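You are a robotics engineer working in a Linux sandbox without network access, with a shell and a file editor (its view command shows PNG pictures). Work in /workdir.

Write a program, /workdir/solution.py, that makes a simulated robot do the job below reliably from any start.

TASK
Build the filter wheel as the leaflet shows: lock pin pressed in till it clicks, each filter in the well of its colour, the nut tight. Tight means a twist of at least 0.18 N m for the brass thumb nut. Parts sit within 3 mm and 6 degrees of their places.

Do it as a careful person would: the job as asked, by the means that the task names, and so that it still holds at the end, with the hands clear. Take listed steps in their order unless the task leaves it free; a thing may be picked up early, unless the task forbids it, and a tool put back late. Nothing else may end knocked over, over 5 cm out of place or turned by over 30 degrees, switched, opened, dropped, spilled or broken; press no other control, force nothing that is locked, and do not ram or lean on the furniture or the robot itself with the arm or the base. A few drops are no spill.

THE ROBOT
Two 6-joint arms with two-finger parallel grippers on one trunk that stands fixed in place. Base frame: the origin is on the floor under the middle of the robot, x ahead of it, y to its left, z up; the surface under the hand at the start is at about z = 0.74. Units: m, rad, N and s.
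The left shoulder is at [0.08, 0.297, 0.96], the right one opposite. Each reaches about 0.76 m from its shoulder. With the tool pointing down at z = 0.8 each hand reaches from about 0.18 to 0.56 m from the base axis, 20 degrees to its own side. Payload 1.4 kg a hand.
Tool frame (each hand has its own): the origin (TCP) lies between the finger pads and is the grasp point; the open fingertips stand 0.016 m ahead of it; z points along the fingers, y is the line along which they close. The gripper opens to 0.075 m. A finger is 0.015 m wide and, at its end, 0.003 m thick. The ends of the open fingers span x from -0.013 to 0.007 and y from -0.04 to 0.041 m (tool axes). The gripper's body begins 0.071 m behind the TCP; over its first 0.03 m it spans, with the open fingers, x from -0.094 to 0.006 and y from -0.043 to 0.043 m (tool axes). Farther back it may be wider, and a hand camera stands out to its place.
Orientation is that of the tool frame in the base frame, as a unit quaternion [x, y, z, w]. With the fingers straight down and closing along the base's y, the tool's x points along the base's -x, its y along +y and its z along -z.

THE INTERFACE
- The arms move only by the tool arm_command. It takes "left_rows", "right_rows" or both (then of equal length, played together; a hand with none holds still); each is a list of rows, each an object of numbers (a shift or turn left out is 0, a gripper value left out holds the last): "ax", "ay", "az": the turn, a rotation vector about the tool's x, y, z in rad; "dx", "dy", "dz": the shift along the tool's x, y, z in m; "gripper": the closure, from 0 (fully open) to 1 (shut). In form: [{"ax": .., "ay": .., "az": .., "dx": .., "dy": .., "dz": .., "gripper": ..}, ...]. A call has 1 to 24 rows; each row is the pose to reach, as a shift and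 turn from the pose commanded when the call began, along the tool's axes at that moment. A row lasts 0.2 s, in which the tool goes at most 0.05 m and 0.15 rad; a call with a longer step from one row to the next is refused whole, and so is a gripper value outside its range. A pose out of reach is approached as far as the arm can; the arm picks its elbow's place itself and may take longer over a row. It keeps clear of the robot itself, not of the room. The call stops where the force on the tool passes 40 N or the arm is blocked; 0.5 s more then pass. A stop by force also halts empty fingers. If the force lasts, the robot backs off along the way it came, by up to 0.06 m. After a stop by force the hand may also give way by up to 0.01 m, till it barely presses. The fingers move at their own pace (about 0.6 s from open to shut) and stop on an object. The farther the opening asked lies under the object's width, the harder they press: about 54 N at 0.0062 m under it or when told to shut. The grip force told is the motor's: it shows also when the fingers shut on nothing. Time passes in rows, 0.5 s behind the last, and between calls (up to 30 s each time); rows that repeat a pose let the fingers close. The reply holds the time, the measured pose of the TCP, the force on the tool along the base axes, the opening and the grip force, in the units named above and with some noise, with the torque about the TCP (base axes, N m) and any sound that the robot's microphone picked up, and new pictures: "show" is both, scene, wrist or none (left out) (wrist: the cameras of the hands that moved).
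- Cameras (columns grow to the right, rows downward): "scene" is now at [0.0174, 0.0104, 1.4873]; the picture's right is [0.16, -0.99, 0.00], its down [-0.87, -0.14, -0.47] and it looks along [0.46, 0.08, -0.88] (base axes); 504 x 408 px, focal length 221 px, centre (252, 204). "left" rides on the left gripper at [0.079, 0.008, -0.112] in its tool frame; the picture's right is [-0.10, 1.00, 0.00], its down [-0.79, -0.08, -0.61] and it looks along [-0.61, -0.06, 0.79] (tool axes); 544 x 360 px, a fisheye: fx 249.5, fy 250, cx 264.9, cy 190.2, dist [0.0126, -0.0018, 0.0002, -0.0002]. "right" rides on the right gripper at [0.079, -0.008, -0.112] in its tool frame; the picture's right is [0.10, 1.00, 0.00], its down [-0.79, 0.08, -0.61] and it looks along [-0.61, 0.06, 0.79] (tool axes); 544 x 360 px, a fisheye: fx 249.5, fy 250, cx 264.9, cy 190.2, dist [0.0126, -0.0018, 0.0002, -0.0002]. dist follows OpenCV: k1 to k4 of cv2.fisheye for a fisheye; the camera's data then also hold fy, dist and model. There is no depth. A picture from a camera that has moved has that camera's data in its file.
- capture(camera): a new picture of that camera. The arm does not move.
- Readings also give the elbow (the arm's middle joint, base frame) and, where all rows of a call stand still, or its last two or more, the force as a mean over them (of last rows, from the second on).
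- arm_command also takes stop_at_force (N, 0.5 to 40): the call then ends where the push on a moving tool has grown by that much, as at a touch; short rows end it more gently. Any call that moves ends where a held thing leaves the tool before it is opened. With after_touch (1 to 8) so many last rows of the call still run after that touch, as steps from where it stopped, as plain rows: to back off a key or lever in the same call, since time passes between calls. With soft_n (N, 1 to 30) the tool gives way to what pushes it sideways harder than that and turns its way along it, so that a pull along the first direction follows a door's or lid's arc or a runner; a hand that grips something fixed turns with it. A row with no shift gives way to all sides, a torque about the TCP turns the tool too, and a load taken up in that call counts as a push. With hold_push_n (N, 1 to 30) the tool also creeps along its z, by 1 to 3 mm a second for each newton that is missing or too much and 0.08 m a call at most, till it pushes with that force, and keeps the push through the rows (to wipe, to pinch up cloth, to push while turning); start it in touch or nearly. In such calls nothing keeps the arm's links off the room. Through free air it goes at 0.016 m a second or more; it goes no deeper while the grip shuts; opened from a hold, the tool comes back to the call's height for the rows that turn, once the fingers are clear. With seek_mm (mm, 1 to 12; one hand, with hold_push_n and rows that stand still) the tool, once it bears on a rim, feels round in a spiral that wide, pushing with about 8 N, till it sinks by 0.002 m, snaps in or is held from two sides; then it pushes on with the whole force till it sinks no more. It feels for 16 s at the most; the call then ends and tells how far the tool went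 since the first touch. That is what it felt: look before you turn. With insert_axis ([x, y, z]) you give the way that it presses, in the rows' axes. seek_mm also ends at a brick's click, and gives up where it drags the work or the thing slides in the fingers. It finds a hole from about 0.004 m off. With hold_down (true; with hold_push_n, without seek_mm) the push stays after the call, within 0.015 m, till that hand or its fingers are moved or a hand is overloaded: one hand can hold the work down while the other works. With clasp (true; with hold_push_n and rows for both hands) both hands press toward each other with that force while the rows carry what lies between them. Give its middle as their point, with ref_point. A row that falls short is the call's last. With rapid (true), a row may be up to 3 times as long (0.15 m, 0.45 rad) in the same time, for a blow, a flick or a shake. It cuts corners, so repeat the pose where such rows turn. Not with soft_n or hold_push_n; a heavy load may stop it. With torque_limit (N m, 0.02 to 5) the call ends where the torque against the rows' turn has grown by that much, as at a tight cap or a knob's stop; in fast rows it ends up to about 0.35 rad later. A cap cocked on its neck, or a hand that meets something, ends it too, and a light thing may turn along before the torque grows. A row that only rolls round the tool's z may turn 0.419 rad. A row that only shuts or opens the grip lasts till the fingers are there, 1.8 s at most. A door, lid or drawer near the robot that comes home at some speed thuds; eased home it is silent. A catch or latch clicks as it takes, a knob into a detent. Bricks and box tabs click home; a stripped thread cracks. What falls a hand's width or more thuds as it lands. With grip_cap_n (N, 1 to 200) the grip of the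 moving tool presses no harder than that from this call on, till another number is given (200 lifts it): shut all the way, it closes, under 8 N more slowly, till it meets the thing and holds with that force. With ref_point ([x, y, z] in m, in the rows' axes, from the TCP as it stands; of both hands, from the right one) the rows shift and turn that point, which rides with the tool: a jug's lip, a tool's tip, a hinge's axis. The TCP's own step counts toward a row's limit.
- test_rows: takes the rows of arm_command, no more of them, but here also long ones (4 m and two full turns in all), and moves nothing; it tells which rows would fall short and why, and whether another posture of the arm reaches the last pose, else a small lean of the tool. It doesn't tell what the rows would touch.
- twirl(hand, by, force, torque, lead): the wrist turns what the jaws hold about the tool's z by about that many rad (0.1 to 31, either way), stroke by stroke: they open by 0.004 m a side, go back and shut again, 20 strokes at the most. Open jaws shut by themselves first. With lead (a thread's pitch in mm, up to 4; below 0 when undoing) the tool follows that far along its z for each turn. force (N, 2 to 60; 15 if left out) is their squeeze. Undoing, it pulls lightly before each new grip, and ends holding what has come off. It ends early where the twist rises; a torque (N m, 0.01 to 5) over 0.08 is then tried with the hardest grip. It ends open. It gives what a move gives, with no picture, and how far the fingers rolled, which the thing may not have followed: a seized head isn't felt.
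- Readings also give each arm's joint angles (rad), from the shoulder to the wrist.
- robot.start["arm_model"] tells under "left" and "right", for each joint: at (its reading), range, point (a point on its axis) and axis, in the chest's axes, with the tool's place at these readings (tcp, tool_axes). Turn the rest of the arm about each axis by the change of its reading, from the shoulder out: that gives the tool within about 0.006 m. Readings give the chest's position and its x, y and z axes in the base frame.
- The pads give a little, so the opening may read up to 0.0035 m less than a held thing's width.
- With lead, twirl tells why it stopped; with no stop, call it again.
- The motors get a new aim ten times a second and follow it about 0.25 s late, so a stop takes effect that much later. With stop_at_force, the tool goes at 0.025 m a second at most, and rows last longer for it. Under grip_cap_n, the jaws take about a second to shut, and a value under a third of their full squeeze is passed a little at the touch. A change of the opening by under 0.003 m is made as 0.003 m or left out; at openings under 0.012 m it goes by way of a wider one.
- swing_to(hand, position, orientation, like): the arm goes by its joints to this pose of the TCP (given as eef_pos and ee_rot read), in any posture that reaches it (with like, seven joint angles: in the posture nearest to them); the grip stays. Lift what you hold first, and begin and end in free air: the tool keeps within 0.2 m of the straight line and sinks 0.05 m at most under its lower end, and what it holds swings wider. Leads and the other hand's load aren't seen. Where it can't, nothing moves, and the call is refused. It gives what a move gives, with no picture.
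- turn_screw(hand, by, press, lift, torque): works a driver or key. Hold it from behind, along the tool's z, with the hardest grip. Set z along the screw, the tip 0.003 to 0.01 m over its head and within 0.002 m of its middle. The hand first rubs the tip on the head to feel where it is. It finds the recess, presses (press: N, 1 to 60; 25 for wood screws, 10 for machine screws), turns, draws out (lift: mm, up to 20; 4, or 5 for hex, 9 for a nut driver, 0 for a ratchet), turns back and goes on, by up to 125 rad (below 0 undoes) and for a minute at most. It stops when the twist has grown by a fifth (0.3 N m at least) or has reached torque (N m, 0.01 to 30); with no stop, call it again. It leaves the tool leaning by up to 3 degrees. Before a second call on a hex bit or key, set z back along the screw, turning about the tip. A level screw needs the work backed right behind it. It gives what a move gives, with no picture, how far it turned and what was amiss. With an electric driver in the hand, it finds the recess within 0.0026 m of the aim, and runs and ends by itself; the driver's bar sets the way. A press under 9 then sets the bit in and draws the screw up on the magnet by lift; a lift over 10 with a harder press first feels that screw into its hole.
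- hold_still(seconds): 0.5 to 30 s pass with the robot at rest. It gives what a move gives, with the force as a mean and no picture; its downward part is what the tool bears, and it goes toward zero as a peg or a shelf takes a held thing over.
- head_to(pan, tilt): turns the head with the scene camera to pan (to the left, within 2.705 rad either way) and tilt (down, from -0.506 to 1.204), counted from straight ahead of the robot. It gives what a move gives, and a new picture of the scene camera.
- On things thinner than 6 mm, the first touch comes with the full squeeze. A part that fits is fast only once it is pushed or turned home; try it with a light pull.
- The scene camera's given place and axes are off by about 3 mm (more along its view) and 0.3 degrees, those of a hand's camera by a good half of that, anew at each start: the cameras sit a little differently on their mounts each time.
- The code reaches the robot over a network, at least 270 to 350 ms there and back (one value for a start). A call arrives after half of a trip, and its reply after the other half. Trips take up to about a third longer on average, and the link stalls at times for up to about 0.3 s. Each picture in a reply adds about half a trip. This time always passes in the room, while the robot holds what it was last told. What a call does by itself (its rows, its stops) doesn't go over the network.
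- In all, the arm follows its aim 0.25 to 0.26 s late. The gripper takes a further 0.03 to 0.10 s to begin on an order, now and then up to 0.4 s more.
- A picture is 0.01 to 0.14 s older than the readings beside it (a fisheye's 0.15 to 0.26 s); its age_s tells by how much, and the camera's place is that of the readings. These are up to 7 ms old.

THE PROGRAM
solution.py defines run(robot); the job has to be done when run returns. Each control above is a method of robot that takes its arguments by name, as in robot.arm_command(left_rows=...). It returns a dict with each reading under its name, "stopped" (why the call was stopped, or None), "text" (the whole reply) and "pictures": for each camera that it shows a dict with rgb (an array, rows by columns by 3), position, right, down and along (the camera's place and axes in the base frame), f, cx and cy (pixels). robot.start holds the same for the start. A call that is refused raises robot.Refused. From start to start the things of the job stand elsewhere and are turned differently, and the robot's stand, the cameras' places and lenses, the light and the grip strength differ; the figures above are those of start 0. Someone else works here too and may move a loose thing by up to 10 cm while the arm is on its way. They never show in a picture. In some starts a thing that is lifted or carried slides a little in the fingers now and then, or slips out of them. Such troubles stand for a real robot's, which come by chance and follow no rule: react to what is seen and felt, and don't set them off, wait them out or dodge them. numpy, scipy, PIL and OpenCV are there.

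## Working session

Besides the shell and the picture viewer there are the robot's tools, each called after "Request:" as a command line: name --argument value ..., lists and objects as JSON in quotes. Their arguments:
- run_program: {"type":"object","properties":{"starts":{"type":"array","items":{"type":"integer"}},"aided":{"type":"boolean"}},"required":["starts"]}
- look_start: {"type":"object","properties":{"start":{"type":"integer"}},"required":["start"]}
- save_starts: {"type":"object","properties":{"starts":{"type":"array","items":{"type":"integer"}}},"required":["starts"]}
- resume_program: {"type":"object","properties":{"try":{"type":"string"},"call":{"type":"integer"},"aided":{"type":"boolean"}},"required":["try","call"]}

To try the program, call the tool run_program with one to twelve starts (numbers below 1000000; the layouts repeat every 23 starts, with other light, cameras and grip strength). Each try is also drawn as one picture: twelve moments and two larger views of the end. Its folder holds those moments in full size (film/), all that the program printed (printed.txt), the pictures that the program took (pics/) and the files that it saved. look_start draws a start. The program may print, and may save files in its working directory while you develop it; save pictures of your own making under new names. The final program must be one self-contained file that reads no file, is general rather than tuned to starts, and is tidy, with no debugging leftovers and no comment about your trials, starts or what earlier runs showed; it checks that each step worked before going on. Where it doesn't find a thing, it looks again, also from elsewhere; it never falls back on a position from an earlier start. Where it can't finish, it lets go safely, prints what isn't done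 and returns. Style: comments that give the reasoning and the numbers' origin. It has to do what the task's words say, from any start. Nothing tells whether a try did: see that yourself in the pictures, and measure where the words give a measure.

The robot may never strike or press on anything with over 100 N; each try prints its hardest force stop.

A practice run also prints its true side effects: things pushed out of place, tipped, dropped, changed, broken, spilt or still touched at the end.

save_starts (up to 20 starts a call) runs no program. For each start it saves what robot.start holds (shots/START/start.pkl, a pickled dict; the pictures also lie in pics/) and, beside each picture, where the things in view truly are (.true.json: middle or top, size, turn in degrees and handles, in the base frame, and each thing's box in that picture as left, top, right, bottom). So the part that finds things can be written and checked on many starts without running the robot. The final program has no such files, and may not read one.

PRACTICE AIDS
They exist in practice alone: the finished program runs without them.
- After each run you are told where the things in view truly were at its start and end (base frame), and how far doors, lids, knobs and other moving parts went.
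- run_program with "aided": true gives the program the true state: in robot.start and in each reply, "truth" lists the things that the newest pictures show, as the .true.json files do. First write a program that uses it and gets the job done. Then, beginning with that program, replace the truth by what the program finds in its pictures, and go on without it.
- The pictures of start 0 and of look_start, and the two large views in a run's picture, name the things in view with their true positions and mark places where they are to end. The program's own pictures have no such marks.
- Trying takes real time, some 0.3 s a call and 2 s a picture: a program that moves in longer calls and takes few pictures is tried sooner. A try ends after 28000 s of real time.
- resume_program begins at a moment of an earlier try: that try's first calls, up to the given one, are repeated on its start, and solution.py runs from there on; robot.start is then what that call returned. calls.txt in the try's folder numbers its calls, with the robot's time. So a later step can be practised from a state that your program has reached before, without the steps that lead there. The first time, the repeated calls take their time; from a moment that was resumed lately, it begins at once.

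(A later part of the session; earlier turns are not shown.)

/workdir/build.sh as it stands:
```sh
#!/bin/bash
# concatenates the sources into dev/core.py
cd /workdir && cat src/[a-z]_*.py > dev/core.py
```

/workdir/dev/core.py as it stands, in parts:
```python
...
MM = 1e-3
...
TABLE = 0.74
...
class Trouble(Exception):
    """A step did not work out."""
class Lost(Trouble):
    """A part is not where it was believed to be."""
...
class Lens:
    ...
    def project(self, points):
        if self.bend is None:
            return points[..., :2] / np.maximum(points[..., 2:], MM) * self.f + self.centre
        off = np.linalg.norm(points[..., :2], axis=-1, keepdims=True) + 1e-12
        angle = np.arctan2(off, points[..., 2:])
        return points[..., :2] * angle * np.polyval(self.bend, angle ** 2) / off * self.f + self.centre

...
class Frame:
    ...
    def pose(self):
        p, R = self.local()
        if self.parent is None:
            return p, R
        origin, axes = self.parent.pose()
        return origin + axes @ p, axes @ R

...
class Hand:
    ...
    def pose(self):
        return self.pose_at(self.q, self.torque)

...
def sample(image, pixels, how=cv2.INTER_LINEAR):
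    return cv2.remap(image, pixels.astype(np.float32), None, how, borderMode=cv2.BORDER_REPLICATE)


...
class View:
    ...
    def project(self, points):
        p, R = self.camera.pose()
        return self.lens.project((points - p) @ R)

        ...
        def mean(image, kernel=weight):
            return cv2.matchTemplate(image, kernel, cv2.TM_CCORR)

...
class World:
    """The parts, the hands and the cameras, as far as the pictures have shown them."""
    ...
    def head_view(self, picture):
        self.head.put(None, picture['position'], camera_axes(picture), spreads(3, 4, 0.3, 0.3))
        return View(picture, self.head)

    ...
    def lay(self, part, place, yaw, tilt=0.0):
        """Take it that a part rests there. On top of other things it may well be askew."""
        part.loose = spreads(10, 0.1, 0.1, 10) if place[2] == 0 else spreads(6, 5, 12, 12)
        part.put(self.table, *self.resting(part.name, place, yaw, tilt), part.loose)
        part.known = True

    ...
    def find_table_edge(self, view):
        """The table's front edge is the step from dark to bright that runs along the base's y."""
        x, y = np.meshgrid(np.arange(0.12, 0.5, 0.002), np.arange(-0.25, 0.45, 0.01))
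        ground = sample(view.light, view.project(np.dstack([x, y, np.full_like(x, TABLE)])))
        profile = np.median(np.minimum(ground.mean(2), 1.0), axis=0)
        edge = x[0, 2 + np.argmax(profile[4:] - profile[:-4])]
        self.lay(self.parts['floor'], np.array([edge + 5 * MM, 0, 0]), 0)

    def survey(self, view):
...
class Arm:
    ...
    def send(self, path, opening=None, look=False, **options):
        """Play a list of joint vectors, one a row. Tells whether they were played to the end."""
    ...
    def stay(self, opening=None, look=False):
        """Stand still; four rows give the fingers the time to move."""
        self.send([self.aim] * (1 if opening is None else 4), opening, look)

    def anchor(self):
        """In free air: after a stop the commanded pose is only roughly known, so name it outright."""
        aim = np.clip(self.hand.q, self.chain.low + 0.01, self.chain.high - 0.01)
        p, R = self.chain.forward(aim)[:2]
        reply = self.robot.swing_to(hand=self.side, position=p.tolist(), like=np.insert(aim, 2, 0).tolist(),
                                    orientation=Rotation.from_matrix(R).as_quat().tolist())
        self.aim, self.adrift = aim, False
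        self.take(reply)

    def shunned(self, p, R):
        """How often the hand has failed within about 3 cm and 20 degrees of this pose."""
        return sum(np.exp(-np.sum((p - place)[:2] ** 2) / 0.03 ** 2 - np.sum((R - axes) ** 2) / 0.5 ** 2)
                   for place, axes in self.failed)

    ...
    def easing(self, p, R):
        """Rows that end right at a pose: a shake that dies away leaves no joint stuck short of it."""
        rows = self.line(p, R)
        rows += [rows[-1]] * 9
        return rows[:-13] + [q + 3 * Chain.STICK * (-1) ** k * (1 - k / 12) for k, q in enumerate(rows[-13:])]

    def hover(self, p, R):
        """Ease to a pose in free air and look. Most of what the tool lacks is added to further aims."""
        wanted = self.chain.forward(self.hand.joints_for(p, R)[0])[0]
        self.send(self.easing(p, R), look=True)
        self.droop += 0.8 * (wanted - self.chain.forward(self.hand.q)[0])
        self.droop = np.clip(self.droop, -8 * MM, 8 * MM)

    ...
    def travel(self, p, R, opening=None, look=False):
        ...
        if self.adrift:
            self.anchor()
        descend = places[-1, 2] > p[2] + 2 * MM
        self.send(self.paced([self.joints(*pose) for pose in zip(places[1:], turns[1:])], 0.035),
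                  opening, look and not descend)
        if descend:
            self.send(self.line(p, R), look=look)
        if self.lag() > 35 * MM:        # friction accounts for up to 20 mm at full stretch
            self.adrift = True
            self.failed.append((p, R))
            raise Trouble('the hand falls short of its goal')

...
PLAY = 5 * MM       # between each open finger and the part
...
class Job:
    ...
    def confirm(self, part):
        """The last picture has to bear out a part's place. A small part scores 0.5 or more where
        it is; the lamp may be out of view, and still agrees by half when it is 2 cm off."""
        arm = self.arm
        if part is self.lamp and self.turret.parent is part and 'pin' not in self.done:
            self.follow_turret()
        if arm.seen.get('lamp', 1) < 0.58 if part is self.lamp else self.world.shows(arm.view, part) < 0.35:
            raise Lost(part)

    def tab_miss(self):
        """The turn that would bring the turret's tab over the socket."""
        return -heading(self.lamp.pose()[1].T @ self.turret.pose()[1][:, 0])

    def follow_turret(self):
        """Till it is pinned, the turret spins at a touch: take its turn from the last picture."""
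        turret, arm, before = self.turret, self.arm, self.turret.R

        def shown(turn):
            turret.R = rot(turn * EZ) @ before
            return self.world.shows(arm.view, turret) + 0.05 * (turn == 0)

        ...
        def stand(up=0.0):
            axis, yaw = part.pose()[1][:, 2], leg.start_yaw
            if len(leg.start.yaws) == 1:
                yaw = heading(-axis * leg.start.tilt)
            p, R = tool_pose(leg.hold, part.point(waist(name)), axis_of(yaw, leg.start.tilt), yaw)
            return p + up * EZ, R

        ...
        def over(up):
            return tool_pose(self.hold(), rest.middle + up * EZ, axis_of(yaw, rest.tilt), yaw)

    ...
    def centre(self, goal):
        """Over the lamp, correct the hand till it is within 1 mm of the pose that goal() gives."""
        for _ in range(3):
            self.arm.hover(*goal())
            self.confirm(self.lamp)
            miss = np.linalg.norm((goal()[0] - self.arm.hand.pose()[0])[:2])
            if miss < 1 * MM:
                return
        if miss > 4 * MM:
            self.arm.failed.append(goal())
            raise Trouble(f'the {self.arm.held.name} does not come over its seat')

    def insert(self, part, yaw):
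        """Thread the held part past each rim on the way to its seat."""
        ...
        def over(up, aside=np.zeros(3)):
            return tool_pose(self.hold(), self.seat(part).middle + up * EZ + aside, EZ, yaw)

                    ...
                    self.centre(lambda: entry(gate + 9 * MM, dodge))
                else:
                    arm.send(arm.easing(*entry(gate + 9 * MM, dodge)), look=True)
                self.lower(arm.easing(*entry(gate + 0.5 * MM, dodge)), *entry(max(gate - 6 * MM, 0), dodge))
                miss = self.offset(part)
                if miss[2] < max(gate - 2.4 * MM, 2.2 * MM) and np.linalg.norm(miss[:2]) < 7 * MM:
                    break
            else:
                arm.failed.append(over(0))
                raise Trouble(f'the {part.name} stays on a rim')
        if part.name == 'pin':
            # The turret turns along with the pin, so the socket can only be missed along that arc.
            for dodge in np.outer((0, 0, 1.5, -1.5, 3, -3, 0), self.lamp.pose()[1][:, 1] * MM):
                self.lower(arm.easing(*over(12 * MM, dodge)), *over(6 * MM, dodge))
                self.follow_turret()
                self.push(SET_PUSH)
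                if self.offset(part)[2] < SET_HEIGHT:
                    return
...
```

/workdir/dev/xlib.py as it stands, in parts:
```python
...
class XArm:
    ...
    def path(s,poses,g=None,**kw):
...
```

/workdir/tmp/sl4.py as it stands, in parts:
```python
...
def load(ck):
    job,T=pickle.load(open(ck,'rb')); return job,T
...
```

```bash
cd /workdir && cat src/a_geom.py | sed -n 1,177p
```

```text
"""Build the filter wheel: collar, diffuser, turret, lock pin, six filter cells, keeper, washer, nut.

The motors place the fingers to some millimetres only, and the parts fit to about one. So each
picture is fitted with models of the parts and of the fingers, and every move is aimed by that fit.
Each step is checked by sight or by feel; after a setback the part is looked for and tried again.
"""
import itertools
from collections import Counter, namedtuple

import cv2
import numpy as np
from scipy.optimize import linear_sum_assignment
from scipy.spatial.transform import Rotation

MM = 1e-3
DEG = np.pi / 180
TABLE = 0.74
EX, EY, EZ = np.eye(3)
DOWN = np.diag([-1.0, 1.0, -1.0])       # fingers straight down, closing along the base's y


class Trouble(Exception):
    """A step did not work out."""


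class Lost(Trouble):
    """A part is not where it was believed to be."""

    def __init__(self, part, how='is not where it was'):
        super().__init__(f'the {part.name} {how}')
        self.part = part


# ---------------------------------------------------------------- geometry

def rot(vector):
    return cv2.Rodrigues(np.asarray(vector, float))[0]


def rotvec(R):
    return Rotation.from_matrix(R).as_rotvec()


def unit(v):
    return v / (np.linalg.norm(v, axis=-1, keepdims=True) + 1e-12)


def skew(v):
    return np.array([[0, -v[2], v[1]], [v[2], 0, -v[0]], [-v[1], v[0], 0]])


def wrap(angle):
    return (angle + np.pi) % (2 * np.pi) - np.pi


def heading(v):
    return np.arctan2(v[1], v[0])


def pitch(v):
    return np.arctan2(v[0], v[2])


def polar(radius, angle, z=0.0):
    return np.array([radius * np.cos(angle), radius * np.sin(angle), z])


def attitude(yaw, lean):
    """Tool axes for fingers that lean from the vertical toward the direction yaw.

    With a positive lean the hand's camera is on the low side."""
    return rot(yaw * EZ) @ rot(-lean * EY) @ DOWN


class Lens:
    """Pinhole or OpenCV fisheye projection, in the camera's axes."""

    def __init__(self, picture):
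        self.f = np.array([picture['f'], picture.get('fy', picture['f'])], float)
        self.centre = np.array([picture['cx'], picture['cy']], float)
        self.bend = None if picture.get('dist') is None else [*picture['dist'][::-1], 1.0]

    def project(self, points):
        if self.bend is None:
            return points[..., :2] / np.maximum(points[..., 2:], MM) * self.f + self.centre
        off = np.linalg.norm(points[..., :2], axis=-1, keepdims=True) + 1e-12
        angle = np.arctan2(off, points[..., 2:])
        return points[..., :2] * angle * np.polyval(self.bend, angle ** 2) / off * self.f + self.centre

    def rays(self, pixels):
        flat = (pixels - self.centre) / self.f
        off = np.linalg.norm(flat, axis=-1, keepdims=True) + 1e-12
        if self.bend is None:
            angle = np.arctan(off)
        else:
            angle = off
            for _ in range(3):
                angle = off / np.polyval(self.bend, angle ** 2)
        return np.concatenate([flat / off * np.sin(angle), np.cos(angle)], -1)


class Chain:
    """Kinematics of one arm, from robot.start['arm_model']."""

    JOINTS = [0, 1, 3, 4, 5, 6]         # the third of the seven readings is no real joint
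    BEND = 0.36     # with a straighter elbow its friction would read as the 40 N that stop a call
    FOLD = 2.75     # with a sharper elbow the hand may meet the upper arm
    # Measured on the arms: each joint's stiffness in N m/rad, and how far its aim must lead before
    # it breaks loose, in rad, signed so that a shake of all of them barely moves the tool.
    STIFF = np.array([40, 80, 80, 10, 10, 8])
    STICK = np.array([4, 12, -12, 8, 5, 5]) * 1e-3

    def __init__(self, start, side):
        model = start['arm_model'][side]
        origin, axes = np.array(start['chest position']), np.array(start['chest axes']).T
        self.home = np.array(model['at'])[self.JOINTS]
        self.low, self.high = np.array(model['range'])[self.JOINTS].T
        self.high[2] = self.FOLD
        self.points = np.array(model['point'])[self.JOINTS] @ axes.T + origin
        self.axes = unit(np.array(model['axis'])[self.JOINTS] @ axes.T)
        self.tcp = axes @ model['tcp'] + origin
        self.tool = Rotation.from_matrix(axes @ np.array(model['tool_axes']).T).as_matrix()
        self.shoulder = self.points[0]
        rest = self.home.copy()
        rest[0] -= heading(np.cross(self.axes[1], EZ)) / self.axes[0, 2]
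        rest[4] -= np.arcsin(self.axes[5] @ self.axes[3]) / (np.cross(self.axes[4], self.axes[5]) @ self.axes[3])
        rest[5] = 0
        p, R, J, points = self.forward(rest)
        axes = J[3:].T
        wrist = points[5] + axes[5] * (axes[5] @ (points[4] - points[5]))
        self.rest = rest, R, axes, points, wrist, R.T @ (wrist - p)

    def forward(self, q):
        """Tool place, tool axes, 6 x 6 Jacobian, and a point on each joint's axis."""
        R, shift = np.eye(3), np.zeros(3)
        axes, points = np.empty((6, 3)), np.empty((6, 3))
        for i in range(6):
            axes[i], points[i] = R @ self.axes[i], R @ self.points[i] + shift
            R = R @ rot(self.axes[i] * (q[i] - self.home[i]))
            shift = points[i] - R @ self.points[i]
        p = R @ self.tcp + shift
        return p, R @ self.tool, np.hstack([np.cross(axes, p - points), axes]).T, points

    def inverse(self, p, R, bend=BEND):
        """Joint angles, elbow up, for a tool pose, and their margin: how far they are from a stop
        in rad, or from the end of the reach in dm; negative if the pose is out of reach.

        The arm is a base turn, three pitch joints in one plane, and a yaw and a roll joint whose
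        axes meet. All is reckoned from a rest pose that has that plane along the base's x."""
        rest, tool, axes, points, wrist, in_tool = self.rest
        target = p + R @ in_tool - self.shoulder
        back = rot(-heading(target) * EZ)
        turn = back @ R @ tool.T
        roll_axis = turn @ axes[5]
        swivel = np.arcsin(np.clip(roll_axis[1] / np.cross(axes[4], axes[5])[1], -1, 1))
        dip = wrap(pitch(roll_axis) - pitch(axes[5]))
        roll = cv2.Rodrigues(rot(-swivel * axes[4]) @ rot(-dip * EY) @ turn)[0].ravel() @ axes[5]
        span = back @ target + self.shoulder - rot(dip * EY) @ (wrist - points[3]) - points[1]
        upper, fore = points[2] - points[1], points[3] - points[2]
        a, b, c = (np.hypot(v[0], v[2]) for v in (upper, fore, span))
        spare = np.sqrt(a * a + b * b + 2 * a * b * np.cos(bend)) - c
        c += min(spare, 0)
        lift, drop = np.arccos(np.clip([(a * a + c * c - b * b) / (2 * a * c),
                                        (b * b + c * c - a * a) / (2 * b * c)], -1, 1))
        first, second = pitch(span) - lift - pitch(upper), pitch(span) + drop - pitch(fore)
        q = rest + [heading(target) * axes[0, 2], first, second - first, dip - second, swivel, roll]
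        return q, min(10 * spare, np.min(q - self.low), np.min(self.high - q))

    def loads(self, q):
        """Each joint's torque from 1 kg at the elbow, at the wrist and in the hand, in N m."""
        p, R, J, points = self.forward(q)
        torque = np.zeros(6)
        for place, carriers in ((points[2], 2), (points[3], 3), (p + R @ [-0.04, 0, -0.13], 6)):
            moments = np.cross(place - points[:carriers], -9.81 * EZ)
            torque[:carriers] += np.sum(J[3:, :carriers].T * moments, axis=1)
        return torque
```

```bash
cd /workdir && sed -n '/^class Hand/,/^class View/p' src/c_vision.py | head -120
```

```text
class Hand:
    """The true pose of a tool. The arm's mount is off a little, and each joint is off from its
    reading by a constant, by a sag that goes with its load, and by a rest that changes as the
    arm moves (play, mostly)."""

    OFFSET = np.array([12, 18, 18, 45, 30, 50]) * 1e-3      # the 2 to 6 degrees sit in the wrist
    SAG = np.array([0, 0.4, 1.8, 8, 1, 0]) * 1e-3           # rad per N m of Chain.loads
    REST = np.array([2.5, 1.5, 2.5, 2.5, 1.5, 1.5]) * 1e-3
    name = 'hand'

    def __init__(self, belief, start, side):
        self.belief, self.side, self.chain = belief, side, Chain(start, side)
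        self.slot = belief.add(np.r_[self.OFFSET, 0.5 * self.SAG + 5e-4, self.REST])
        self.mount = Frame(belief, None, self.chain.shoulder, np.eye(3),
                           np.array([10 * MM, 4 * MM, 4 * MM, 0.005, 0.015, 0]))
        # At the start the tool's pose is known from the arm's model, to more digits than it reads.
        self.q, self.push, picture = self.chain.home, np.zeros(6), start['pictures'][side]
        self.lens_at = self.chain.tool.T @ (picture['position'] - self.chain.tcp)
        self.lens_axes = self.chain.tool.T @ camera_axes(picture)
        self.camera = Frame(belief, self, self.lens_at, self.lens_axes, spreads(1.6, 1.8, 0.15, 0.15))
        self.middle, self.span = np.array([-0.02, 0, -0.03]), 0.2
        self.read(start)

    def read(self, reply, aim=None):
        # Angles and quaternion come rounded to about 0.1 degrees; a picture's axes are finer.
        picture = (reply.get('pictures') or {}).get(self.side)
        angles = np.array(reply[self.side + '_joint angles'])[Chain.JOINTS]
        R = camera_axes(picture) @ self.lens_axes.T if picture else self.chain.forward(angles)[1]
        q = self.chain.inverse(np.array(reply[self.side + '_eef_pos']), R, bend=0)[0]
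        keep = np.full(6, np.exp(-np.linalg.norm(q - self.q) / 1.0))
        keep[0] *= np.exp(-abs(q[0] - self.q[0]) / 0.01)    # the base joint has play both ways
        # What a joint lags behind its aim, beyond its friction, is a push, and that bends the arm too.
        lag = np.zeros(6) if aim is None else aim - q
        push = Chain.STIFF * (lag - np.clip(lag, -abs(Chain.STICK), abs(Chain.STICK)))
        self.belief.fade(self.slot[12:], keep * np.exp(-np.linalg.norm(push - self.push) / 5), self.REST)
        self.q, self.push, self.torque = q, push, self.chain.loads(q) - push
        self.opening = reply[self.side + '_opening']
        self.solids = hand_shape(self.opening)

    def error(self, torque):
        offset, sag, rest = self.belief.x[self.slot].reshape(3, 6)
        return offset + (self.SAG + sag) * torque + rest

    def pose_at(self, q, torque=None):
        p, R = self.chain.forward(q + self.error(self.chain.loads(q) if torque is None else torque))[:2]
        origin, axes = self.mount.pose()
        return origin + axes @ (p - self.chain.shoulder), axes @ R

    def pose(self):
        return self.pose_at(self.q, self.torque)

    def joints_for(self, p, R):
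        """The joint readings at which the tool truly has this pose, and their margin."""
        origin, axes = self.mount.pose()
        q, margin = self.chain.inverse(self.chain.shoulder + (p - origin) @ axes, axes.T @ R)
        q = q - self.error(self.chain.loads(q))
        return q, min(margin, np.min(q - self.chain.low), np.min(self.chain.high - q))

    def jacobian(self, at):
        joints = self.chain.forward(self.q + self.error(self.torque))[2]
        joints[:3] -= skew(at - self.pose()[0]) @ joints[3:]
        J = self.mount.jacobian(at)
        J[:, self.slot] = np.hstack([joints, joints * self.torque, joints])
        return J


def camera_axes(picture):
    axes = np.array([picture['right'], picture['down'], picture['along']], float).T
    return Rotation.from_matrix(axes).as_matrix()


def cast(scene, eye, rays):
    """Trace rays into a list of (body, place, axes): distance, colour, and index of the body."""
    depth, colour = np.full(len(rays), np.inf), np.ones((len(rays), 3))
    owner = np.full(len(rays), -1)
    for k, (body, p, R) in enumerate(scene):
        origin, local = (eye - p) @ R, rays @ R
        if not passing(origin, local, body).size:
            continue
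        for solid in body.solids:
            some = passing(origin, local, solid)
            if some.size:
                reach, normals = solid.hit(origin, local[some])
                first = reach < depth[some]
                some = some[first]
                depth[some], owner[some] = reach[first], k
                colour[some] = np.outer(np.interp(normals[first] @ R[2], (-1, 0, 1), (0.1, 0.35, 1)), solid.colour)
    return depth, colour, owner


def passing(origin, rays, thing):
    """Which rays pass through a thing's bounding sphere."""
    offset = thing.middle - origin
    square = offset @ offset - thing.span ** 2
    return np.flatnonzero(rays @ offset > (np.sqrt(square) if square > 0 else -np.inf))


def sample(image, pixels, how=cv2.INTER_LINEAR):
    return cv2.remap(image, pixels.astype(np.float32), None, how, borderMode=cv2.BORDER_REPLICATE)


def blur(image, sigma):
    return cv2.GaussianBlur(image, (0, 0), sigma)


def features(colour):
    """Log brightness and two log colour ratios: a shadow or a colour cast only shifts them."""
    mix = np.array([[1, 1, 1], [2.5, -2.5, 0], [1.25, 1.25, -2.5]]).T / 3
    floor = 0.05 + 0.08 * colour.max(-1, keepdims=True)
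    return (np.log(colour + floor) @ mix).astype(np.float32)


def outlines(image):
    """The direction of each edge as a doubled angle, of a length that goes to 1 with its contrast.
    Metal may be brighter or darker than what is behind it; this is the same either way."""
    slopes = (cv2.Sobel(image, cv2.CV_32F, *order, scale=1 / 8) for order in ((1, 0), (0, 1)))
    gx, gy = (slope - blur(slope, 2) for slope in slopes)       # a shadow's even slope is no edge
    xx, yy, xy = (blur(np.sum(term, axis=2), 0.7) for term in (gx * gx, gy * gy, gx * gy))
    return np.dstack([xx - yy, 2 * xy]) / (xx + yy + 0.025 ** 2)[..., None]
```

```bash
cd /workdir && cat runs/074_start115/printed.txt; ls runs/074_start115/pics | grep png | tail -50 | tr '\n' ' '; cat tmp/sheet.py; python tmp/sheet.py runs/074_start115 345 362; sed -n 1,216p src/b_shapes.py | grep -n -E "PLAY|nut|keeper|washer" | head -30
```

```text
Setback: that is the nut, not the collar
The pin has clicked, under a push of 24 N.
Setback: the nut is not in the grip
Setback: the nut is nowhere to be seen
Setback: the nut is nowhere to be seen
Setback: the nut is nowhere to be seen
Setback: the nut is nowhere to be seen
Setback: the nut is nowhere to be seen
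Setback: the nut is nowhere to be seen
Setback: the nut is nowhere to be seen
Setback: the nut is nowhere to be seen
Setback: the nut is nowhere to be seen
Stopped: it takes too many steps. Not done: nut
470_left.png 471_left.png 472_left.png 473_left.png 475_right.png 476_right.png 477_right.png 478_right.png 481_right.png 483_scene.png 484_scene.png 485_left.png 486_left.png 487_left.png 488_left.png 489_left.png 490_left.png 492_right.png 493_right.png 494_right.png 495_right.png 498_right.png 500_scene.png 501_scene.png 503_left.png 505_left.png 506_left.png 507_left.png 508_left.png 509_left.png 510_left.png 512_right.png 513_right.png 514_right.png 515_right.png 518_right.png 520_scene.png 521_scene.png 522_left.png 523_left.png 524_left.png 525_left.png 526_left.png 527_left.png 529_right.png 530_right.png 531_right.png 532_right.png 534_right.png 536_scene.png import sys,glob,cv2,numpy as np
# sheet.py RUN first last [step] : contact sheet of pictures numbered first..last
rows=[]
a=sys.argv[1:]
while a:
    run,lo,hi=a[:3]; a=a[3:]
    fs=sorted(glob.glob('/workdir/runs/%s/pics/*.png'%run),key=lambda p:int(p.split('/')[-1].split('_')[0]))
    fs=[f for f in fs if int(lo)<=int(f.split('/')[-1].split('_')[0])<=int(hi)]
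    for f in fs:
        im=cv2.imread(f); im=im[60:300,70:430] if 'scene' in f else im[40:340,45:495]
        im=cv2.resize(im,(258,172),interpolation=cv2.INTER_AREA); cv2.putText(im,run.split('start')[1]+' '+f.split('/')[-1][:-4],(3,12),0,.42,(0,255,255),1); rows.append(im)
    while len(rows)%6: rows.append(0*rows[0])
cv2.imwrite('/workdir/tmp/a.png',np.vstack([np.hstack(rows[i:i+6]) for i in range(0,len(rows),6)]))
13:PALE = ('diffuser', 'washer')
167:    'keeper': [Tube(BLACK, 39.1, 0, 2, bore=15.5, edges='top foot'), Tube(BLACK, 19.5, 2, 14, bore=15.5)],
168:    'washer': [Tube(WHITE, 17.85, 0, 10, bore=3.4, edges='top bore')],
169:    'nut': [Tube(BRASS, 14.1, 4, 15, bore=3.1, bevel=0.3, edges='top wall bore'),
181:    pin=(14, 14, 34, 17, 0.05), keeper=(39, 2, 14, 3.5, 0.2), washer=(35.7, 0, 10, 1, 0.25),
182:    nut=(28, 4, 15, 5, 0.6), **dict.fromkeys(TINTS, (32, 0, 15, 6, 0.35))).items()}
183:TWINS = [('collar', 'nut'), ('diffuser', 'washer'), tuple(TINTS)]     # parts of like shapeTraceback (most recent call last):
  File "/workdir/tmp/sheet.py", line 13, in <module>
    cv2.imwrite('/workdir/tmp/a.png',np.vstack([np.hstack(rows[i:i+6]) for i in range(0,len(rows),6)]))
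                                     ~~~~~~~~~^^^^^^^^^^^^^^^^^^^^^^^^^^^^^^^^^^^^^^^^^^^^^^^^^^^^^^^^
    return _nx.concatenate(arrs, 0, dtype=dtype, casting=casting)
           ~~~~~~~~~~~~~~~^^^^^^^^^^^^^^^^^^^^^^^^^^^^^^^^^^^^^^^
ValueError: need at least one array to concatenate
```

View /workdir/tmp/a.png

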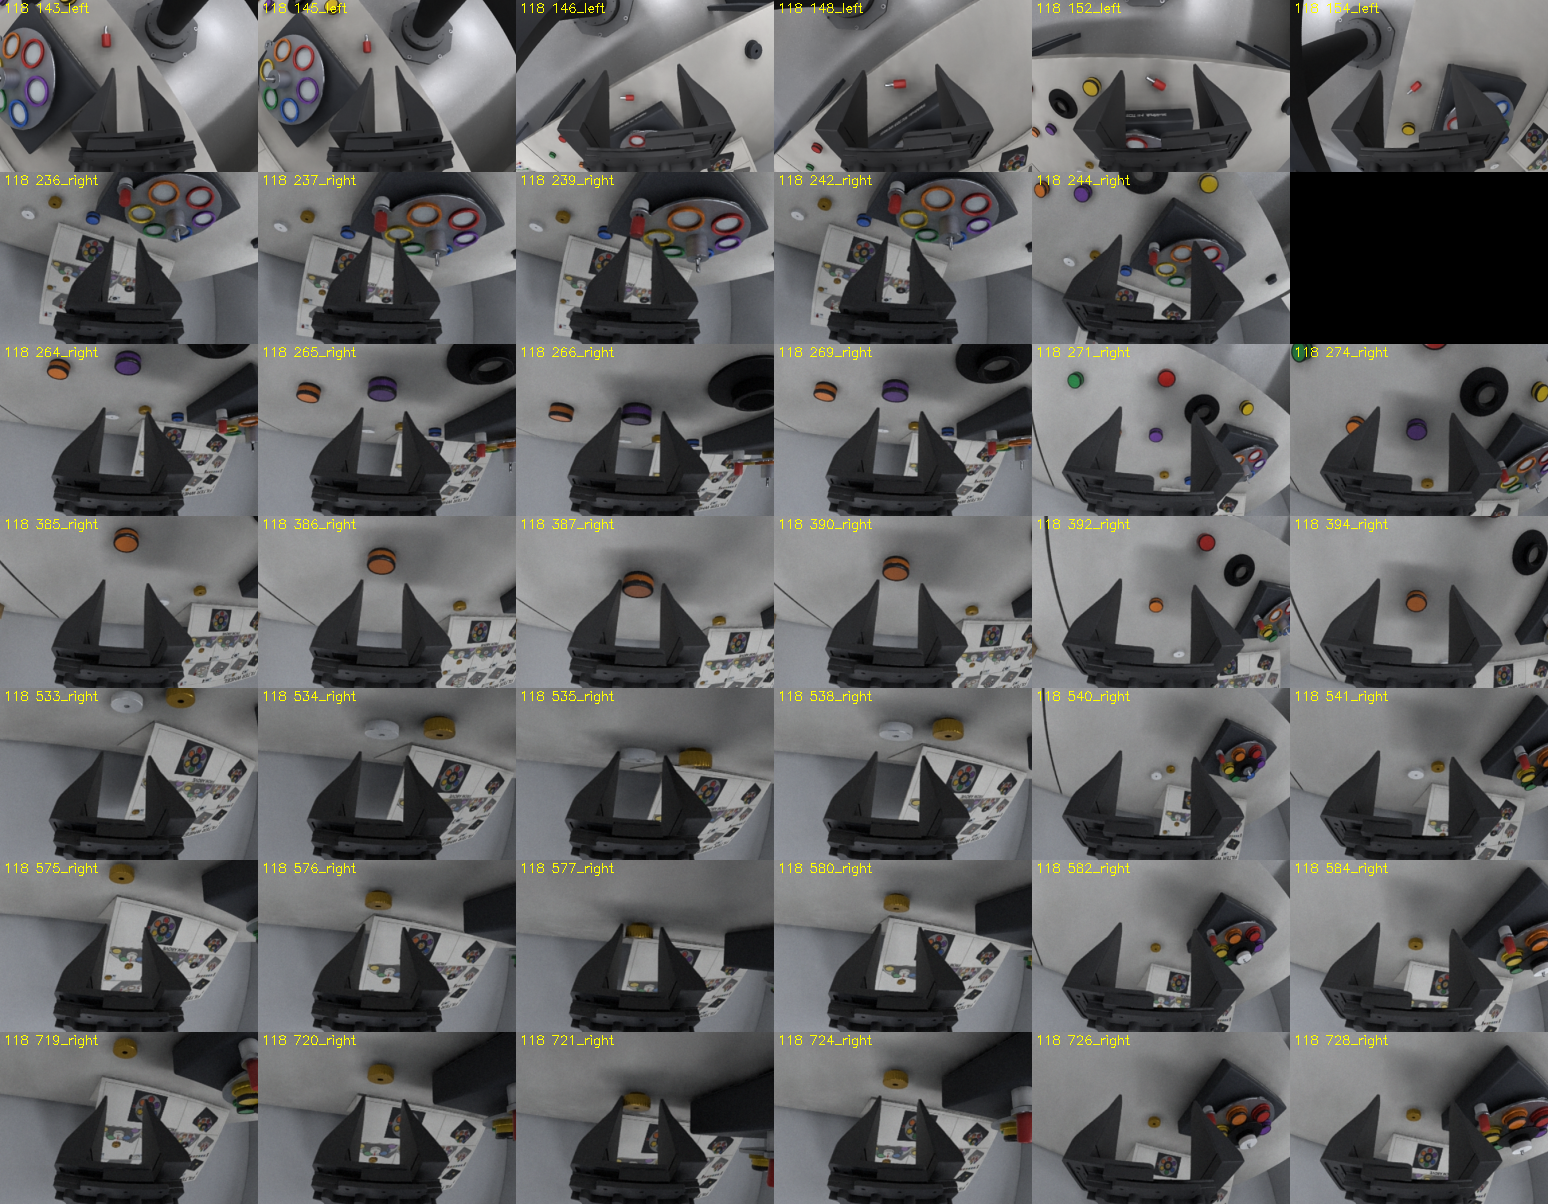

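```bash
cd /workdir && python - <<'E'
import glob,cv2,numpy as np
fs=sorted(glob.glob('runs/074_start115/pics/*.png'),key=lambda p:int(p.split('/')[-1].split('_')[0]))
fs=[f for f in fs if 346<=int(f.split('/')[-1].split('_')[0])<=368][:16]
rows=[]
for f in fs:
    im=cv2.imread(f); im=cv2.resize(im[20:220,150:400],(400,320),interpolation=cv2.INTER_CUBIC); cv2.putText(im,f.split('/')[-1],(3,14),0,.5,(0,255,255),1); rows.append(im)
while len(rows)%4: rows.append(0*rows[0])
cv2.imwrite('tmp/a.png',np.vstack([np.hstack(rows[i:i+4]) for i in range(0,len(rows),4)]))
E
sed -n 160,190p src/b_shapes.py; grep -n "^PLAY" src/*.py; ls shots | head -40 | tr '\n' ' '
```

```text
               *[Tube(TINTS[name], 20.4, 4.2, 9, at=well / MM, bore=16.5, edges='top foot bore')
                 for name, well in WELLS.items()]],
    'collar': [Tube(BRASS, 12, 0, 14, bore=5.5, bevel=0.3, edges='top foot wall')],
    'diffuser': [Tube(WHITE, 17.7, 0, 11.9, edges='top')],
    'pin': [Tube(TINTS['red'], 7, 14, 34, bevel=0.8), Tube(GREY, 2.5, 0, 14, edges='wall')],
    'holder': [Tube(SLATE, 24, 0, 2.5, edges='top foot'), Tube(SLATE, 20, 2.5, 20, bore=3.6, edges='top wall bore')],
    **{name: cell(tint) for name, tint in TINTS.items()},
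    'keeper': [Tube(BLACK, 39.1, 0, 2, bore=15.5, edges='top foot'), Tube(BLACK, 19.5, 2, 14, bore=15.5)],
    'washer': [Tube(WHITE, 17.85, 0, 10, bore=3.4, edges='top bore')],
    'nut': [Tube(BRASS, 14.1, 4, 15, bore=3.1, bevel=0.3, edges='top wall bore'),
            Tube(BRASS, 8.5, 0, 4, bore=3.1, edges='')],
}

# Where test_rows says that a hand meets the robot's body, with 20 mm to spare.
TRUNK = box(DARK, (-300, -500, 0), (175, 500, 865))

# The diameter that the jaws take, and from where to where along the axis; how far above the part's
# underside the fingers must end, to clear the rims around its seat (mm); its weight (N).
Grip = namedtuple('Grip', 'width low high clear weight')
GRIPS = {name: Grip(*np.array(sizes) * MM, weight) for name, (*sizes, weight) in dict(
    collar=(24, 0, 14, 2, 0.4), diffuser=(35.4, 0, 12, 4, 0.15), turret=(30, 4, 34, 12, 2.6),
    pin=(14, 14, 34, 17, 0.05), keeper=(39, 2, 14, 3.5, 0.2), washer=(35.7, 0, 10, 1, 0.25),
    nut=(28, 4, 15, 5, 0.6), **dict.fromkeys(TINTS, (32, 0, 15, 6, 0.35))).items()}
TWINS = [('collar', 'nut'), ('diffuser', 'washer'), tuple(TINTS)]     # parts of like shape


def waist(name):
    return (GRIPS[name].low + GRIPS[name].high) / 2 * EZ


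def axis_of(yaw, tilt):
src/e_plan.py:8:PLAY = 5 * MM       # between each open finger and the part
0 1 10 11 12 13 14 15 16 17 18 19 2 20 21 22 3 4 5 54 56 58 6 60 61 62 64 65 66 67 68 7 8 83 84 89 9 
```

View /workdir/tmp/a.png

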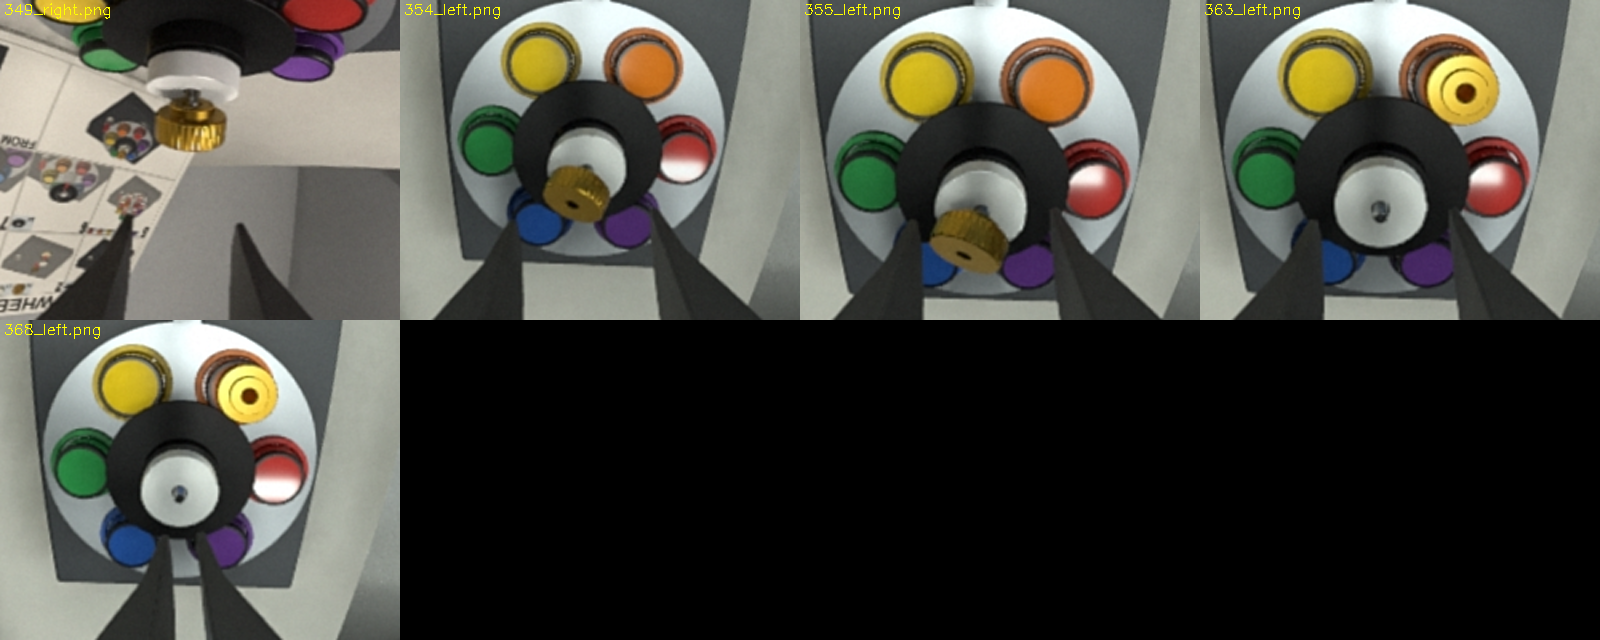

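```bash
cd /workdir && cat > tmp/edge2.py <<'E'
import sys,glob,json,pickle,cv2,numpy as np
sys.path.insert(0,'/workdir/dev'); from core import *
start=pickle.load(open(sorted(glob.glob('/workdir/shots/*/start.pkl'))[0],'rb'))
W=World(start); out={}
def pic(f):
    c=json.load(open(f[:-3]+'json')); c['rgb']=cv2.imread(f)[...,::-1].copy(); return c
for d in sorted(glob.glob('/workdir/runs/0[5-7]*_start*')):
    fs=sorted(glob.glob(d+'/pics/00[1-9]_scene.png'))
    if not fs or json.load(open(fs[0][:-3]+'json'))['along'][1]>.1 or 'start' not in d: continue
    s=int(d.split('start')[-1]); v=W.head_view(pic(fs[0]))
    x,y=np.meshgrid(np.arange(0.12, 0.5, 0.002), np.arange(-0.25, 0.45, 0.01))
    out[s]=sample(v.light,v.project(np.dstack([x,y,np.full_like(x,TABLE)])))
pickle.dump(out,open('/workdir/tmp/grounds.pkl','wb'))
E
OMP_NUM_THREADS=1 python tmp/edge2.py && python - <<'E'
import pickle,numpy as np
G=pickle.load(open('/workdir/tmp/grounds.pkl','rb')); x=np.arange(0.12,0.5,0.002)
res={}
for s,g in G.items():
    b=np.minimum(g.mean(2),1); p=np.median(b,axis=0); st=p[4:]-p[:-4]
    old=x[2+np.argmax(st)]
    # share of the lines along x that step up here
    d=b[:,4:]-b[:,:-4]; m=np.median(d,axis=0); q=np.percentile(d,35,axis=0)
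    pk=[(round(x[2+i]*1e3),round(m[i]/m.max(),2)) for i in range(1,len(m)-1) if m[i]>=m[i-1] and m[i]>m[i+1] and m[i]>.12*m.max()]
    res.setdefault(s%23,[]).append((s,round(old*1e3),pk))
for k in sorted(res):
    print(k,' | '.join('%d:%d %s'%(s,o,' '.join('%d/%.2f'%t for t in pk)) for s,o,pk in sorted(res[k])))
E
```

```text
0 92:296 296/1.00 | 115:292 292/1.00
1 93:248 248/1.00 | 116:240 242/1.00
2 94:296 190/0.33 296/1.00 | 117:288 290/1.00
3 95:344 344/1.00 | 118:346 190/0.48 336/0.56 346/1.00 | 141:342 188/0.85 334/0.70 342/1.00
4 96:350 194/0.17 350/1.00 | 119:344 346/1.00
5 97:296 296/1.00 | 120:296 296/1.00
6 98:342 342/1.00 | 121:350 350/1.00
7 99:298 298/1.00 | 122:190 190/0.75 298/1.00
8 100:290 290/1.00 | 123:298 192/0.52 298/1.00
9 101:246 190/0.62 246/1.00 | 124:246 246/1.00
10 102:344 188/0.40 334/0.25 344/1.00
11 103:298 298/1.00
12 104:344 346/1.00
13 82:290 290/1.00 | 105:298 192/0.15 298/1.00
14 83:346 190/0.19 338/0.14 346/1.00 | 106:342 336/0.16 346/1.00 | 129:344 344/1.00
15 84:346 346/1.00 | 107:342 186/0.80 334/0.92 340/1.00
16 108:342 342/1.00
17 86:292 186/0.49 292/1.00 | 109:290 292/1.00
18 87:292 292/1.00 | 110:296 296/1.00
19 88:296 296/1.00 | 111:298 192/0.46 298/1.00
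20 89:296 296/1.00 | 112:292 186/0.70 292/1.00 | 135:290 184/0.57 282/0.14 290/1.00
21 90:346 346/1.00 | 113:350 350/1.00
22 91:244 244/1.00 | 114:246 188/0.55 244/1.00
```

Request:
save_starts --starts '[115]'

```text
shots/115: start.pkl, pics/000_scene.true.json, pics/000_right.true.json, pics/000_left.true.json
```

```bash
cd /workdir && grep -n "failed.append\|failed.pop" src/*.py && python - <<'E'
import sys; sys.path.insert(0,'/workdir/tmp'); from ed import *
sub('c_vision','''        """The table's front edge is the step from dark to bright that runs along the base's y."""
''','''        """The table's front edge is a step from dark to bright that runs along the base's y. The
        floor before it may show such steps, too, but the top has none: so it is the last large one."""
''')
sub('c_vision','''        profile = np.median(np.minimum(ground.mean(2), 1.0), axis=0)
        edge = x[0, 2 + np.argmax(profile[4:] - profile[:-4])]
        self.lay(self.parts['floor'], np.array([edge + 5 * MM, 0, 0]), 0)
''','''        light = np.minimum(ground.mean(2), 1.0)
        steps = np.median(light[:, 4:] - light[:, :-4], axis=0)
        edge = x[0, 3 + np.flatnonzero(steps > 0.4 * steps.max())[-1]]
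        self.lay(self.parts['floor'], np.array([edge, 0, 0]), 0)
''')
sub('d_arm','''        """In free air: after a stop the commanded pose is only roughly known, so name it outright."""''',
'''        """In free air: name the commanded pose outright, as after a stop it is only roughly known."""''')
sub('d_arm','''        self.aim, self.adrift = aim, False
''','''        self.aim, self.adrift, self.droop = aim, False, np.zeros(3)
''')
sub('d_arm','''    def shunned(self, p, R):''','''    def fail(self, p, R):
        """Keep away from a pose that the hand did not get to, and mistrust the commanded pose."""
        self.failed.append((p, R))
        self.adrift = True

    def shunned(self, p, R):''')
sub('d_arm','''            self.adrift = True
            self.failed.append((p, R))
''','''            self.fail(p, R)
''')
sub('f_job','''        arm = self.arm
        arm.send(arm.easing(*stand()), look=True)
        miss = stand()[0] - arm.hand.pose()[0]
        if np.linalg.norm(miss) > 2 * MM:
            arm.send(arm.easing(*stand()))
            if np.linalg.norm(stand()[0] - arm.hand.pose()[0]) > PLAY:
                arm.failed.append(stand())
                raise Lost(part, 'does not come between the fingers')
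        arm.stay(opening=0)
''','''        arm = self.arm

        def miss():
            return np.linalg.norm(stand()[0] - arm.hand.pose()[0])

        arm.send(arm.easing(*stand()), look=True)
        if miss() > 2 * MM:
            arm.send(arm.easing(*stand()))
        for _ in range(3):
            if miss() > 0.8 * PLAY:
                arm.hover(*stand())
                arm.adrift = True
        if miss() > PLAY:
            arm.fail(*stand())
            raise Lost(part, 'does not come between the fingers')
        arm.stay(opening=0)
''')
sub('f_job','''            self.arm.failed.append(goal())
''','''            self.arm.fail(*goal())
''')
sub('f_job','''                arm.failed.append(over(0))
                raise Trouble(f'the {part.name} stays on a rim')''','''                arm.fail(*over(0))
                raise Trouble(f'the {part.name} stays on a rim')''')
sub('f_job','''            arm.failed.append(over(0))
            raise Trouble(f'the {part.name} does not go down')''','''            arm.fail(*over(0))
            raise Trouble(f'the {part.name} does not go down')''')
E
./build.sh; OMP_NUM_THREADS=1 python tmp/edge.py | tail -23; cat dev/dj.py | head -120; grep -n "floor" src/*.py | head -20
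```

```text
src/d_arm.py:198:            self.failed.append((p, R))
src/f_job.py:213:                arm.failed.append(stand())
src/f_job.py:319:            self.arm.failed.append(goal())
src/f_job.py:347:                arm.failed.append(over(0))
src/f_job.py:363:            arm.failed.append(over(0))
src/f_job.py:383:        arm.failed.append((start, R))       # till the part is seen to have moved
src/f_job.py:403:            arm.failed.pop()
0 {92: 300, 115: 298}
1 {93: 252, 116: 248}
2 {94: 300, 117: 296}
3 {95: 352, 118: 350, 141: 348}
4 {96: 356, 119: 352}
5 {97: 302, 120: 302}
6 {98: 348, 121: 354}
7 {99: 304, 122: 302}
8 {100: 296, 123: 304}
9 {101: 250, 124: 250}
10 {102: 348}
11 {103: 302}
12 {104: 352}
13 {82: 296, 105: 302}
14 {83: 352, 106: 350, 129: 348}
15 {84: 352, 107: 348}
16 {108: 350}
17 {86: 298, 109: 298}
18 {87: 298, 110: 302}
19 {88: 302, 111: 302}
20 {89: 302, 112: 298, 135: 296}
21 {90: 350, 113: 356}
22 {91: 250, 114: 250}
"""Dev harness: runs the Job with logging against the truth."""
from dv import *
import core,traceback,os
class Rec(Log):
    def __getattr__(s,name):
        fn=Log.__getattr__(s,name)
        def call(**kw):
            r=fn(**kw)
            s.rec.append((s.n,name,kw,{k:({c:{a:b for a,b in p.items() if a!='rgb'} for c,p in v.items()} if k=='pictures' and v else v) for k,v in r.items()}))
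            return r
        return call
R=None
def err(part):
    t=R.now.get(part.name)
    return '-' if t is None else '%s'%((centre(part)-t['c'])*1e3).round(1)
def rel(job,part):
    T=R.T; n=part.name
    if n not in R.now or 'lamp' not in T: return '-'
    return '%s t%d'%((rot(-T['lamp']['yaw']*DEG*EZ)@(T[n]['c']-T['lamp']['c']*[1,1,0]-TABLE*EZ-MID[n]*MM*EZ)*1e3-SEATS[n][0]*1e3).round(1),T[n]['tilt'])
def tilt(part): return np.arccos(np.clip(part.pose()[1][2,2],-1,1))/DEG
def lean(arm): z=arm.hand.pose()[1]; return np.arcsin(z[:,2]@np.cross(z[:,1],EZ))/DEG
class DJob(Job):
    def tell(s,tag,part): R.say('  %s #%d bel %s t%.0f true %s agr %.2f lamp %.2f'%(tag,R.n,(s.offset(part)*1e3).round(1),tilt(part),rel(s,part),s.arm.seen.get(part.name,-1),s.arm.seen.get('lamp',-1)))
    def advance(s,part):
        if not (part.known and s.lamp.known and s.placed(part)) or part.name in('pin','nut'):
            s.save(); R.say('STEP',part.name,'#%d'%R.n,'err',((centre(part)-R.T[part.name]['c'])*1e3).round(0) if part.known and part.name in R.T else part.known)
        return Job.advance(s,part)
    def confirm(s,part):
        sh=s.world.shows(s.arm.view,part) if part is not s.lamp else 1
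        if s.arm.seen.get(part.name,1)<.7 or sh<.55: R.say("  confirm #%d"%R.n,part.name,"%.2f shows %.2f"%(s.arm.seen.get(part.name,-1),sh),err(part))
        Job.confirm(s,part)
    def grip(s,part,leg):
        R.say(' grip',leg.arm.side,'merit %.1f'%leg.merit,'tilt %.0f>%.0f'%(leg.start.tilt/DEG,leg.end.tilt/DEG),'to',leg.end.middle); Job.grip(s,part,leg)
        R.say('  held #%d lean %.0f open %.1f agr %.2f err %s tilt %.0f true %s'%(R.n,lean(s.arm),s.arm.hand.opening*1e3,s.arm.seen.get(part.name,-1),err(part),tilt(part),R.T.get(part.name,{}).get('tilt')))
    def lower(s,*a,**k):
        if s.arm.held: s.tell('above',s.arm.held)
        Job.lower(s,*a,**k)
        if s.arm.held: s.tell('lower',s.arm.held)
    def seated(s,part): ok=Job.seated(s,part); s.tell('seated %s %s %.2f'%(part.name,ok,s.world.shows(s.arm.view,part)),part); return ok
    def locate(s,part): R.say(' LOCATE',part.name,R.T.get(part.name)); Job.locate(s,part); R.say(' located',err(part),'tilt %.0f'%tilt(part),R.T.get(part.name))
    def inspect(s,part,find): R.say('  inspect #%d %.2f'%(R.n,find.score),find.place*1e3,'tilt %.0f'%(find.tilt/DEG)); return Job.inspect(s,part,find)
    def shove(s,part,plan): R.say(' SLIDE',plan.arm.side,plan.opening,'merit %.1f'%plan.merit,plan.beside*1e3,plan.stroke*1e3,'lean %.0f'%(np.arccos(-plan.R[2,2])/DEG),R.T.get(part.name,{}).get('c',0)*1e3); Job.shove(s,part,plan); R.say('  slid #%d'%R.n,err(part),R.T[part.name]['c']*1e3,R.T[part.name]['tilt'],'shows %.2f'%s.world.shows(s.arm.view,part))
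    def recover(s,t): R.say('RECOVER #%d'%R.n,t); s.save(t); Job.recover(s,t)
    def align_turret(s):
        n=R.n; Job.align_turret(s); R.say(' aligned #%d-%d true'%(n,R.n),R.T['turret']['yaw']-R.T['lamp']['yaw'] if 'turret' in R.T else '')
    def release(s,*p):
        a=s.arm
        if a.held.name=='nut': R.say('  nut #%d twist %.2f z %.1f true %s'%(R.n,a.reply[a.side+'_ft_torque'][2],a.held.pose()[0][2]*1e3-740,R.T.get('nut',{}).get('z')))
        return Job.release(s,*p)
    def push(s,f): part=s.arm.held; Job.push(s,f); s.tell('push %d %s'%(f,s.clicked),part)
    def save(s,t=None):
        s.pending=None if t is None else (str(t),t.part.name if isinstance(t,Lost) else None)
        s.hook(None); pickle.dump((s,R.T),open('ck%d.pkl'%R.n,'wb')); s.hook(R)
    def hook(s,r):
        s.robot=r
        for a in s.arms: a.robot=r
    def resume(s):
        if s.pending: s.recover(Lost(s.parts[s.pending[1]]) if s.pending[1] else Trouble(s.pending[0]))
        for stage in STAGES:
            if not s.done>=set(stage): s.complete([s.parts[n] for n in stage])
        s.use(None)
def go(robot,ck=None,body=None):
    global R
    import shutil; shutil.copy(core.__file__,"core_used.py"); R=Rec(robot); t0=time.time(); core.print=lambda *a: R.say('>>',*a); res='ok'
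    if ck:
        job,T=pickle.load(open(ck,'rb')); R.T={**T,**R.T}; R.now={}; R.n=int(ck.split('ck')[-1][:-4]); job.hook(R); job.turret=job.parts['turret']; [setattr(a,'droop',np.zeros(3)) for a in job.arms if len(a.droop)!=3]
    else: R.now={}; job=DJob(R)
    try:
        if body: body(job,R)
        elif ck: job.resume()
        else: job.build()
    except Trouble as e: res='TROUBLE %s'%e; job.give_up()
    except Exception: res='EXC'; R.say(traceback.format_exc())
    R.head_to(pan=.15,tilt=1.0)
    pickle.dump((robot.start,R.rec),open('rec.pkl','wb'))
    R.say('END',res,'done',len(job.done),'calls',R.n,'real %.0f'%(time.time()-t0),'|',*['%s %s'%(n[:3],rel(job,job.parts[n])) for n in SEATS if n in R.now])
    print(res,len(job.done))
src/b_shapes.py:148:    'floor': [box((np.nan,) * 3, (-1500, -1500, -2), (0, 1500, -1))],   # masks what lies off the table
src/c_vision.py:206:    floor = 0.05 + 0.08 * colour.max(-1, keepdims=True)
src/c_vision.py:207:    return (np.log(colour + floor) @ mix).astype(np.float32)
src/c_vision.py:550:        floor before it may show such steps, too, but the top has none: so it is the last large one."""
src/c_vision.py:556:        self.lay(self.parts['floor'], np.array([edge, 0, 0]), 0)
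src/c_vision.py:560:        if not self.parts['floor'].known:
src/c_vision.py:562:        low, high = np.array([self.parts['floor'].p[0] - 0.01, -0.5]), np.array([0.85, 0.75])
src/c_vision.py:599:            if near and body not in apart and body.name != 'floor':
src/c_vision.py:635:            found = None if body.name in ('hand', 'floor', 'leaflet') else self.spot(view, scene, k)
src/d_arm.py:179:        floor = TABLE + (0.2 if not world.parts['lamp'].known else 0.03 if self.held else 0.08)
src/d_arm.py:185:            place[2] = max(min(start[0][2], p[2]), floor - np.min(spheres[:, :3] @ axes[2] - spheres[:, 3]))
src/e_plan.py:138:        edge, top = self.world.parts['floor'].pose()[0][0], self.world.table.pose()[0][2]
src/f_job.py:64:        top, edge = self.world.table.pose()[0][2], self.parts['floor'].pose()[0][0]
```

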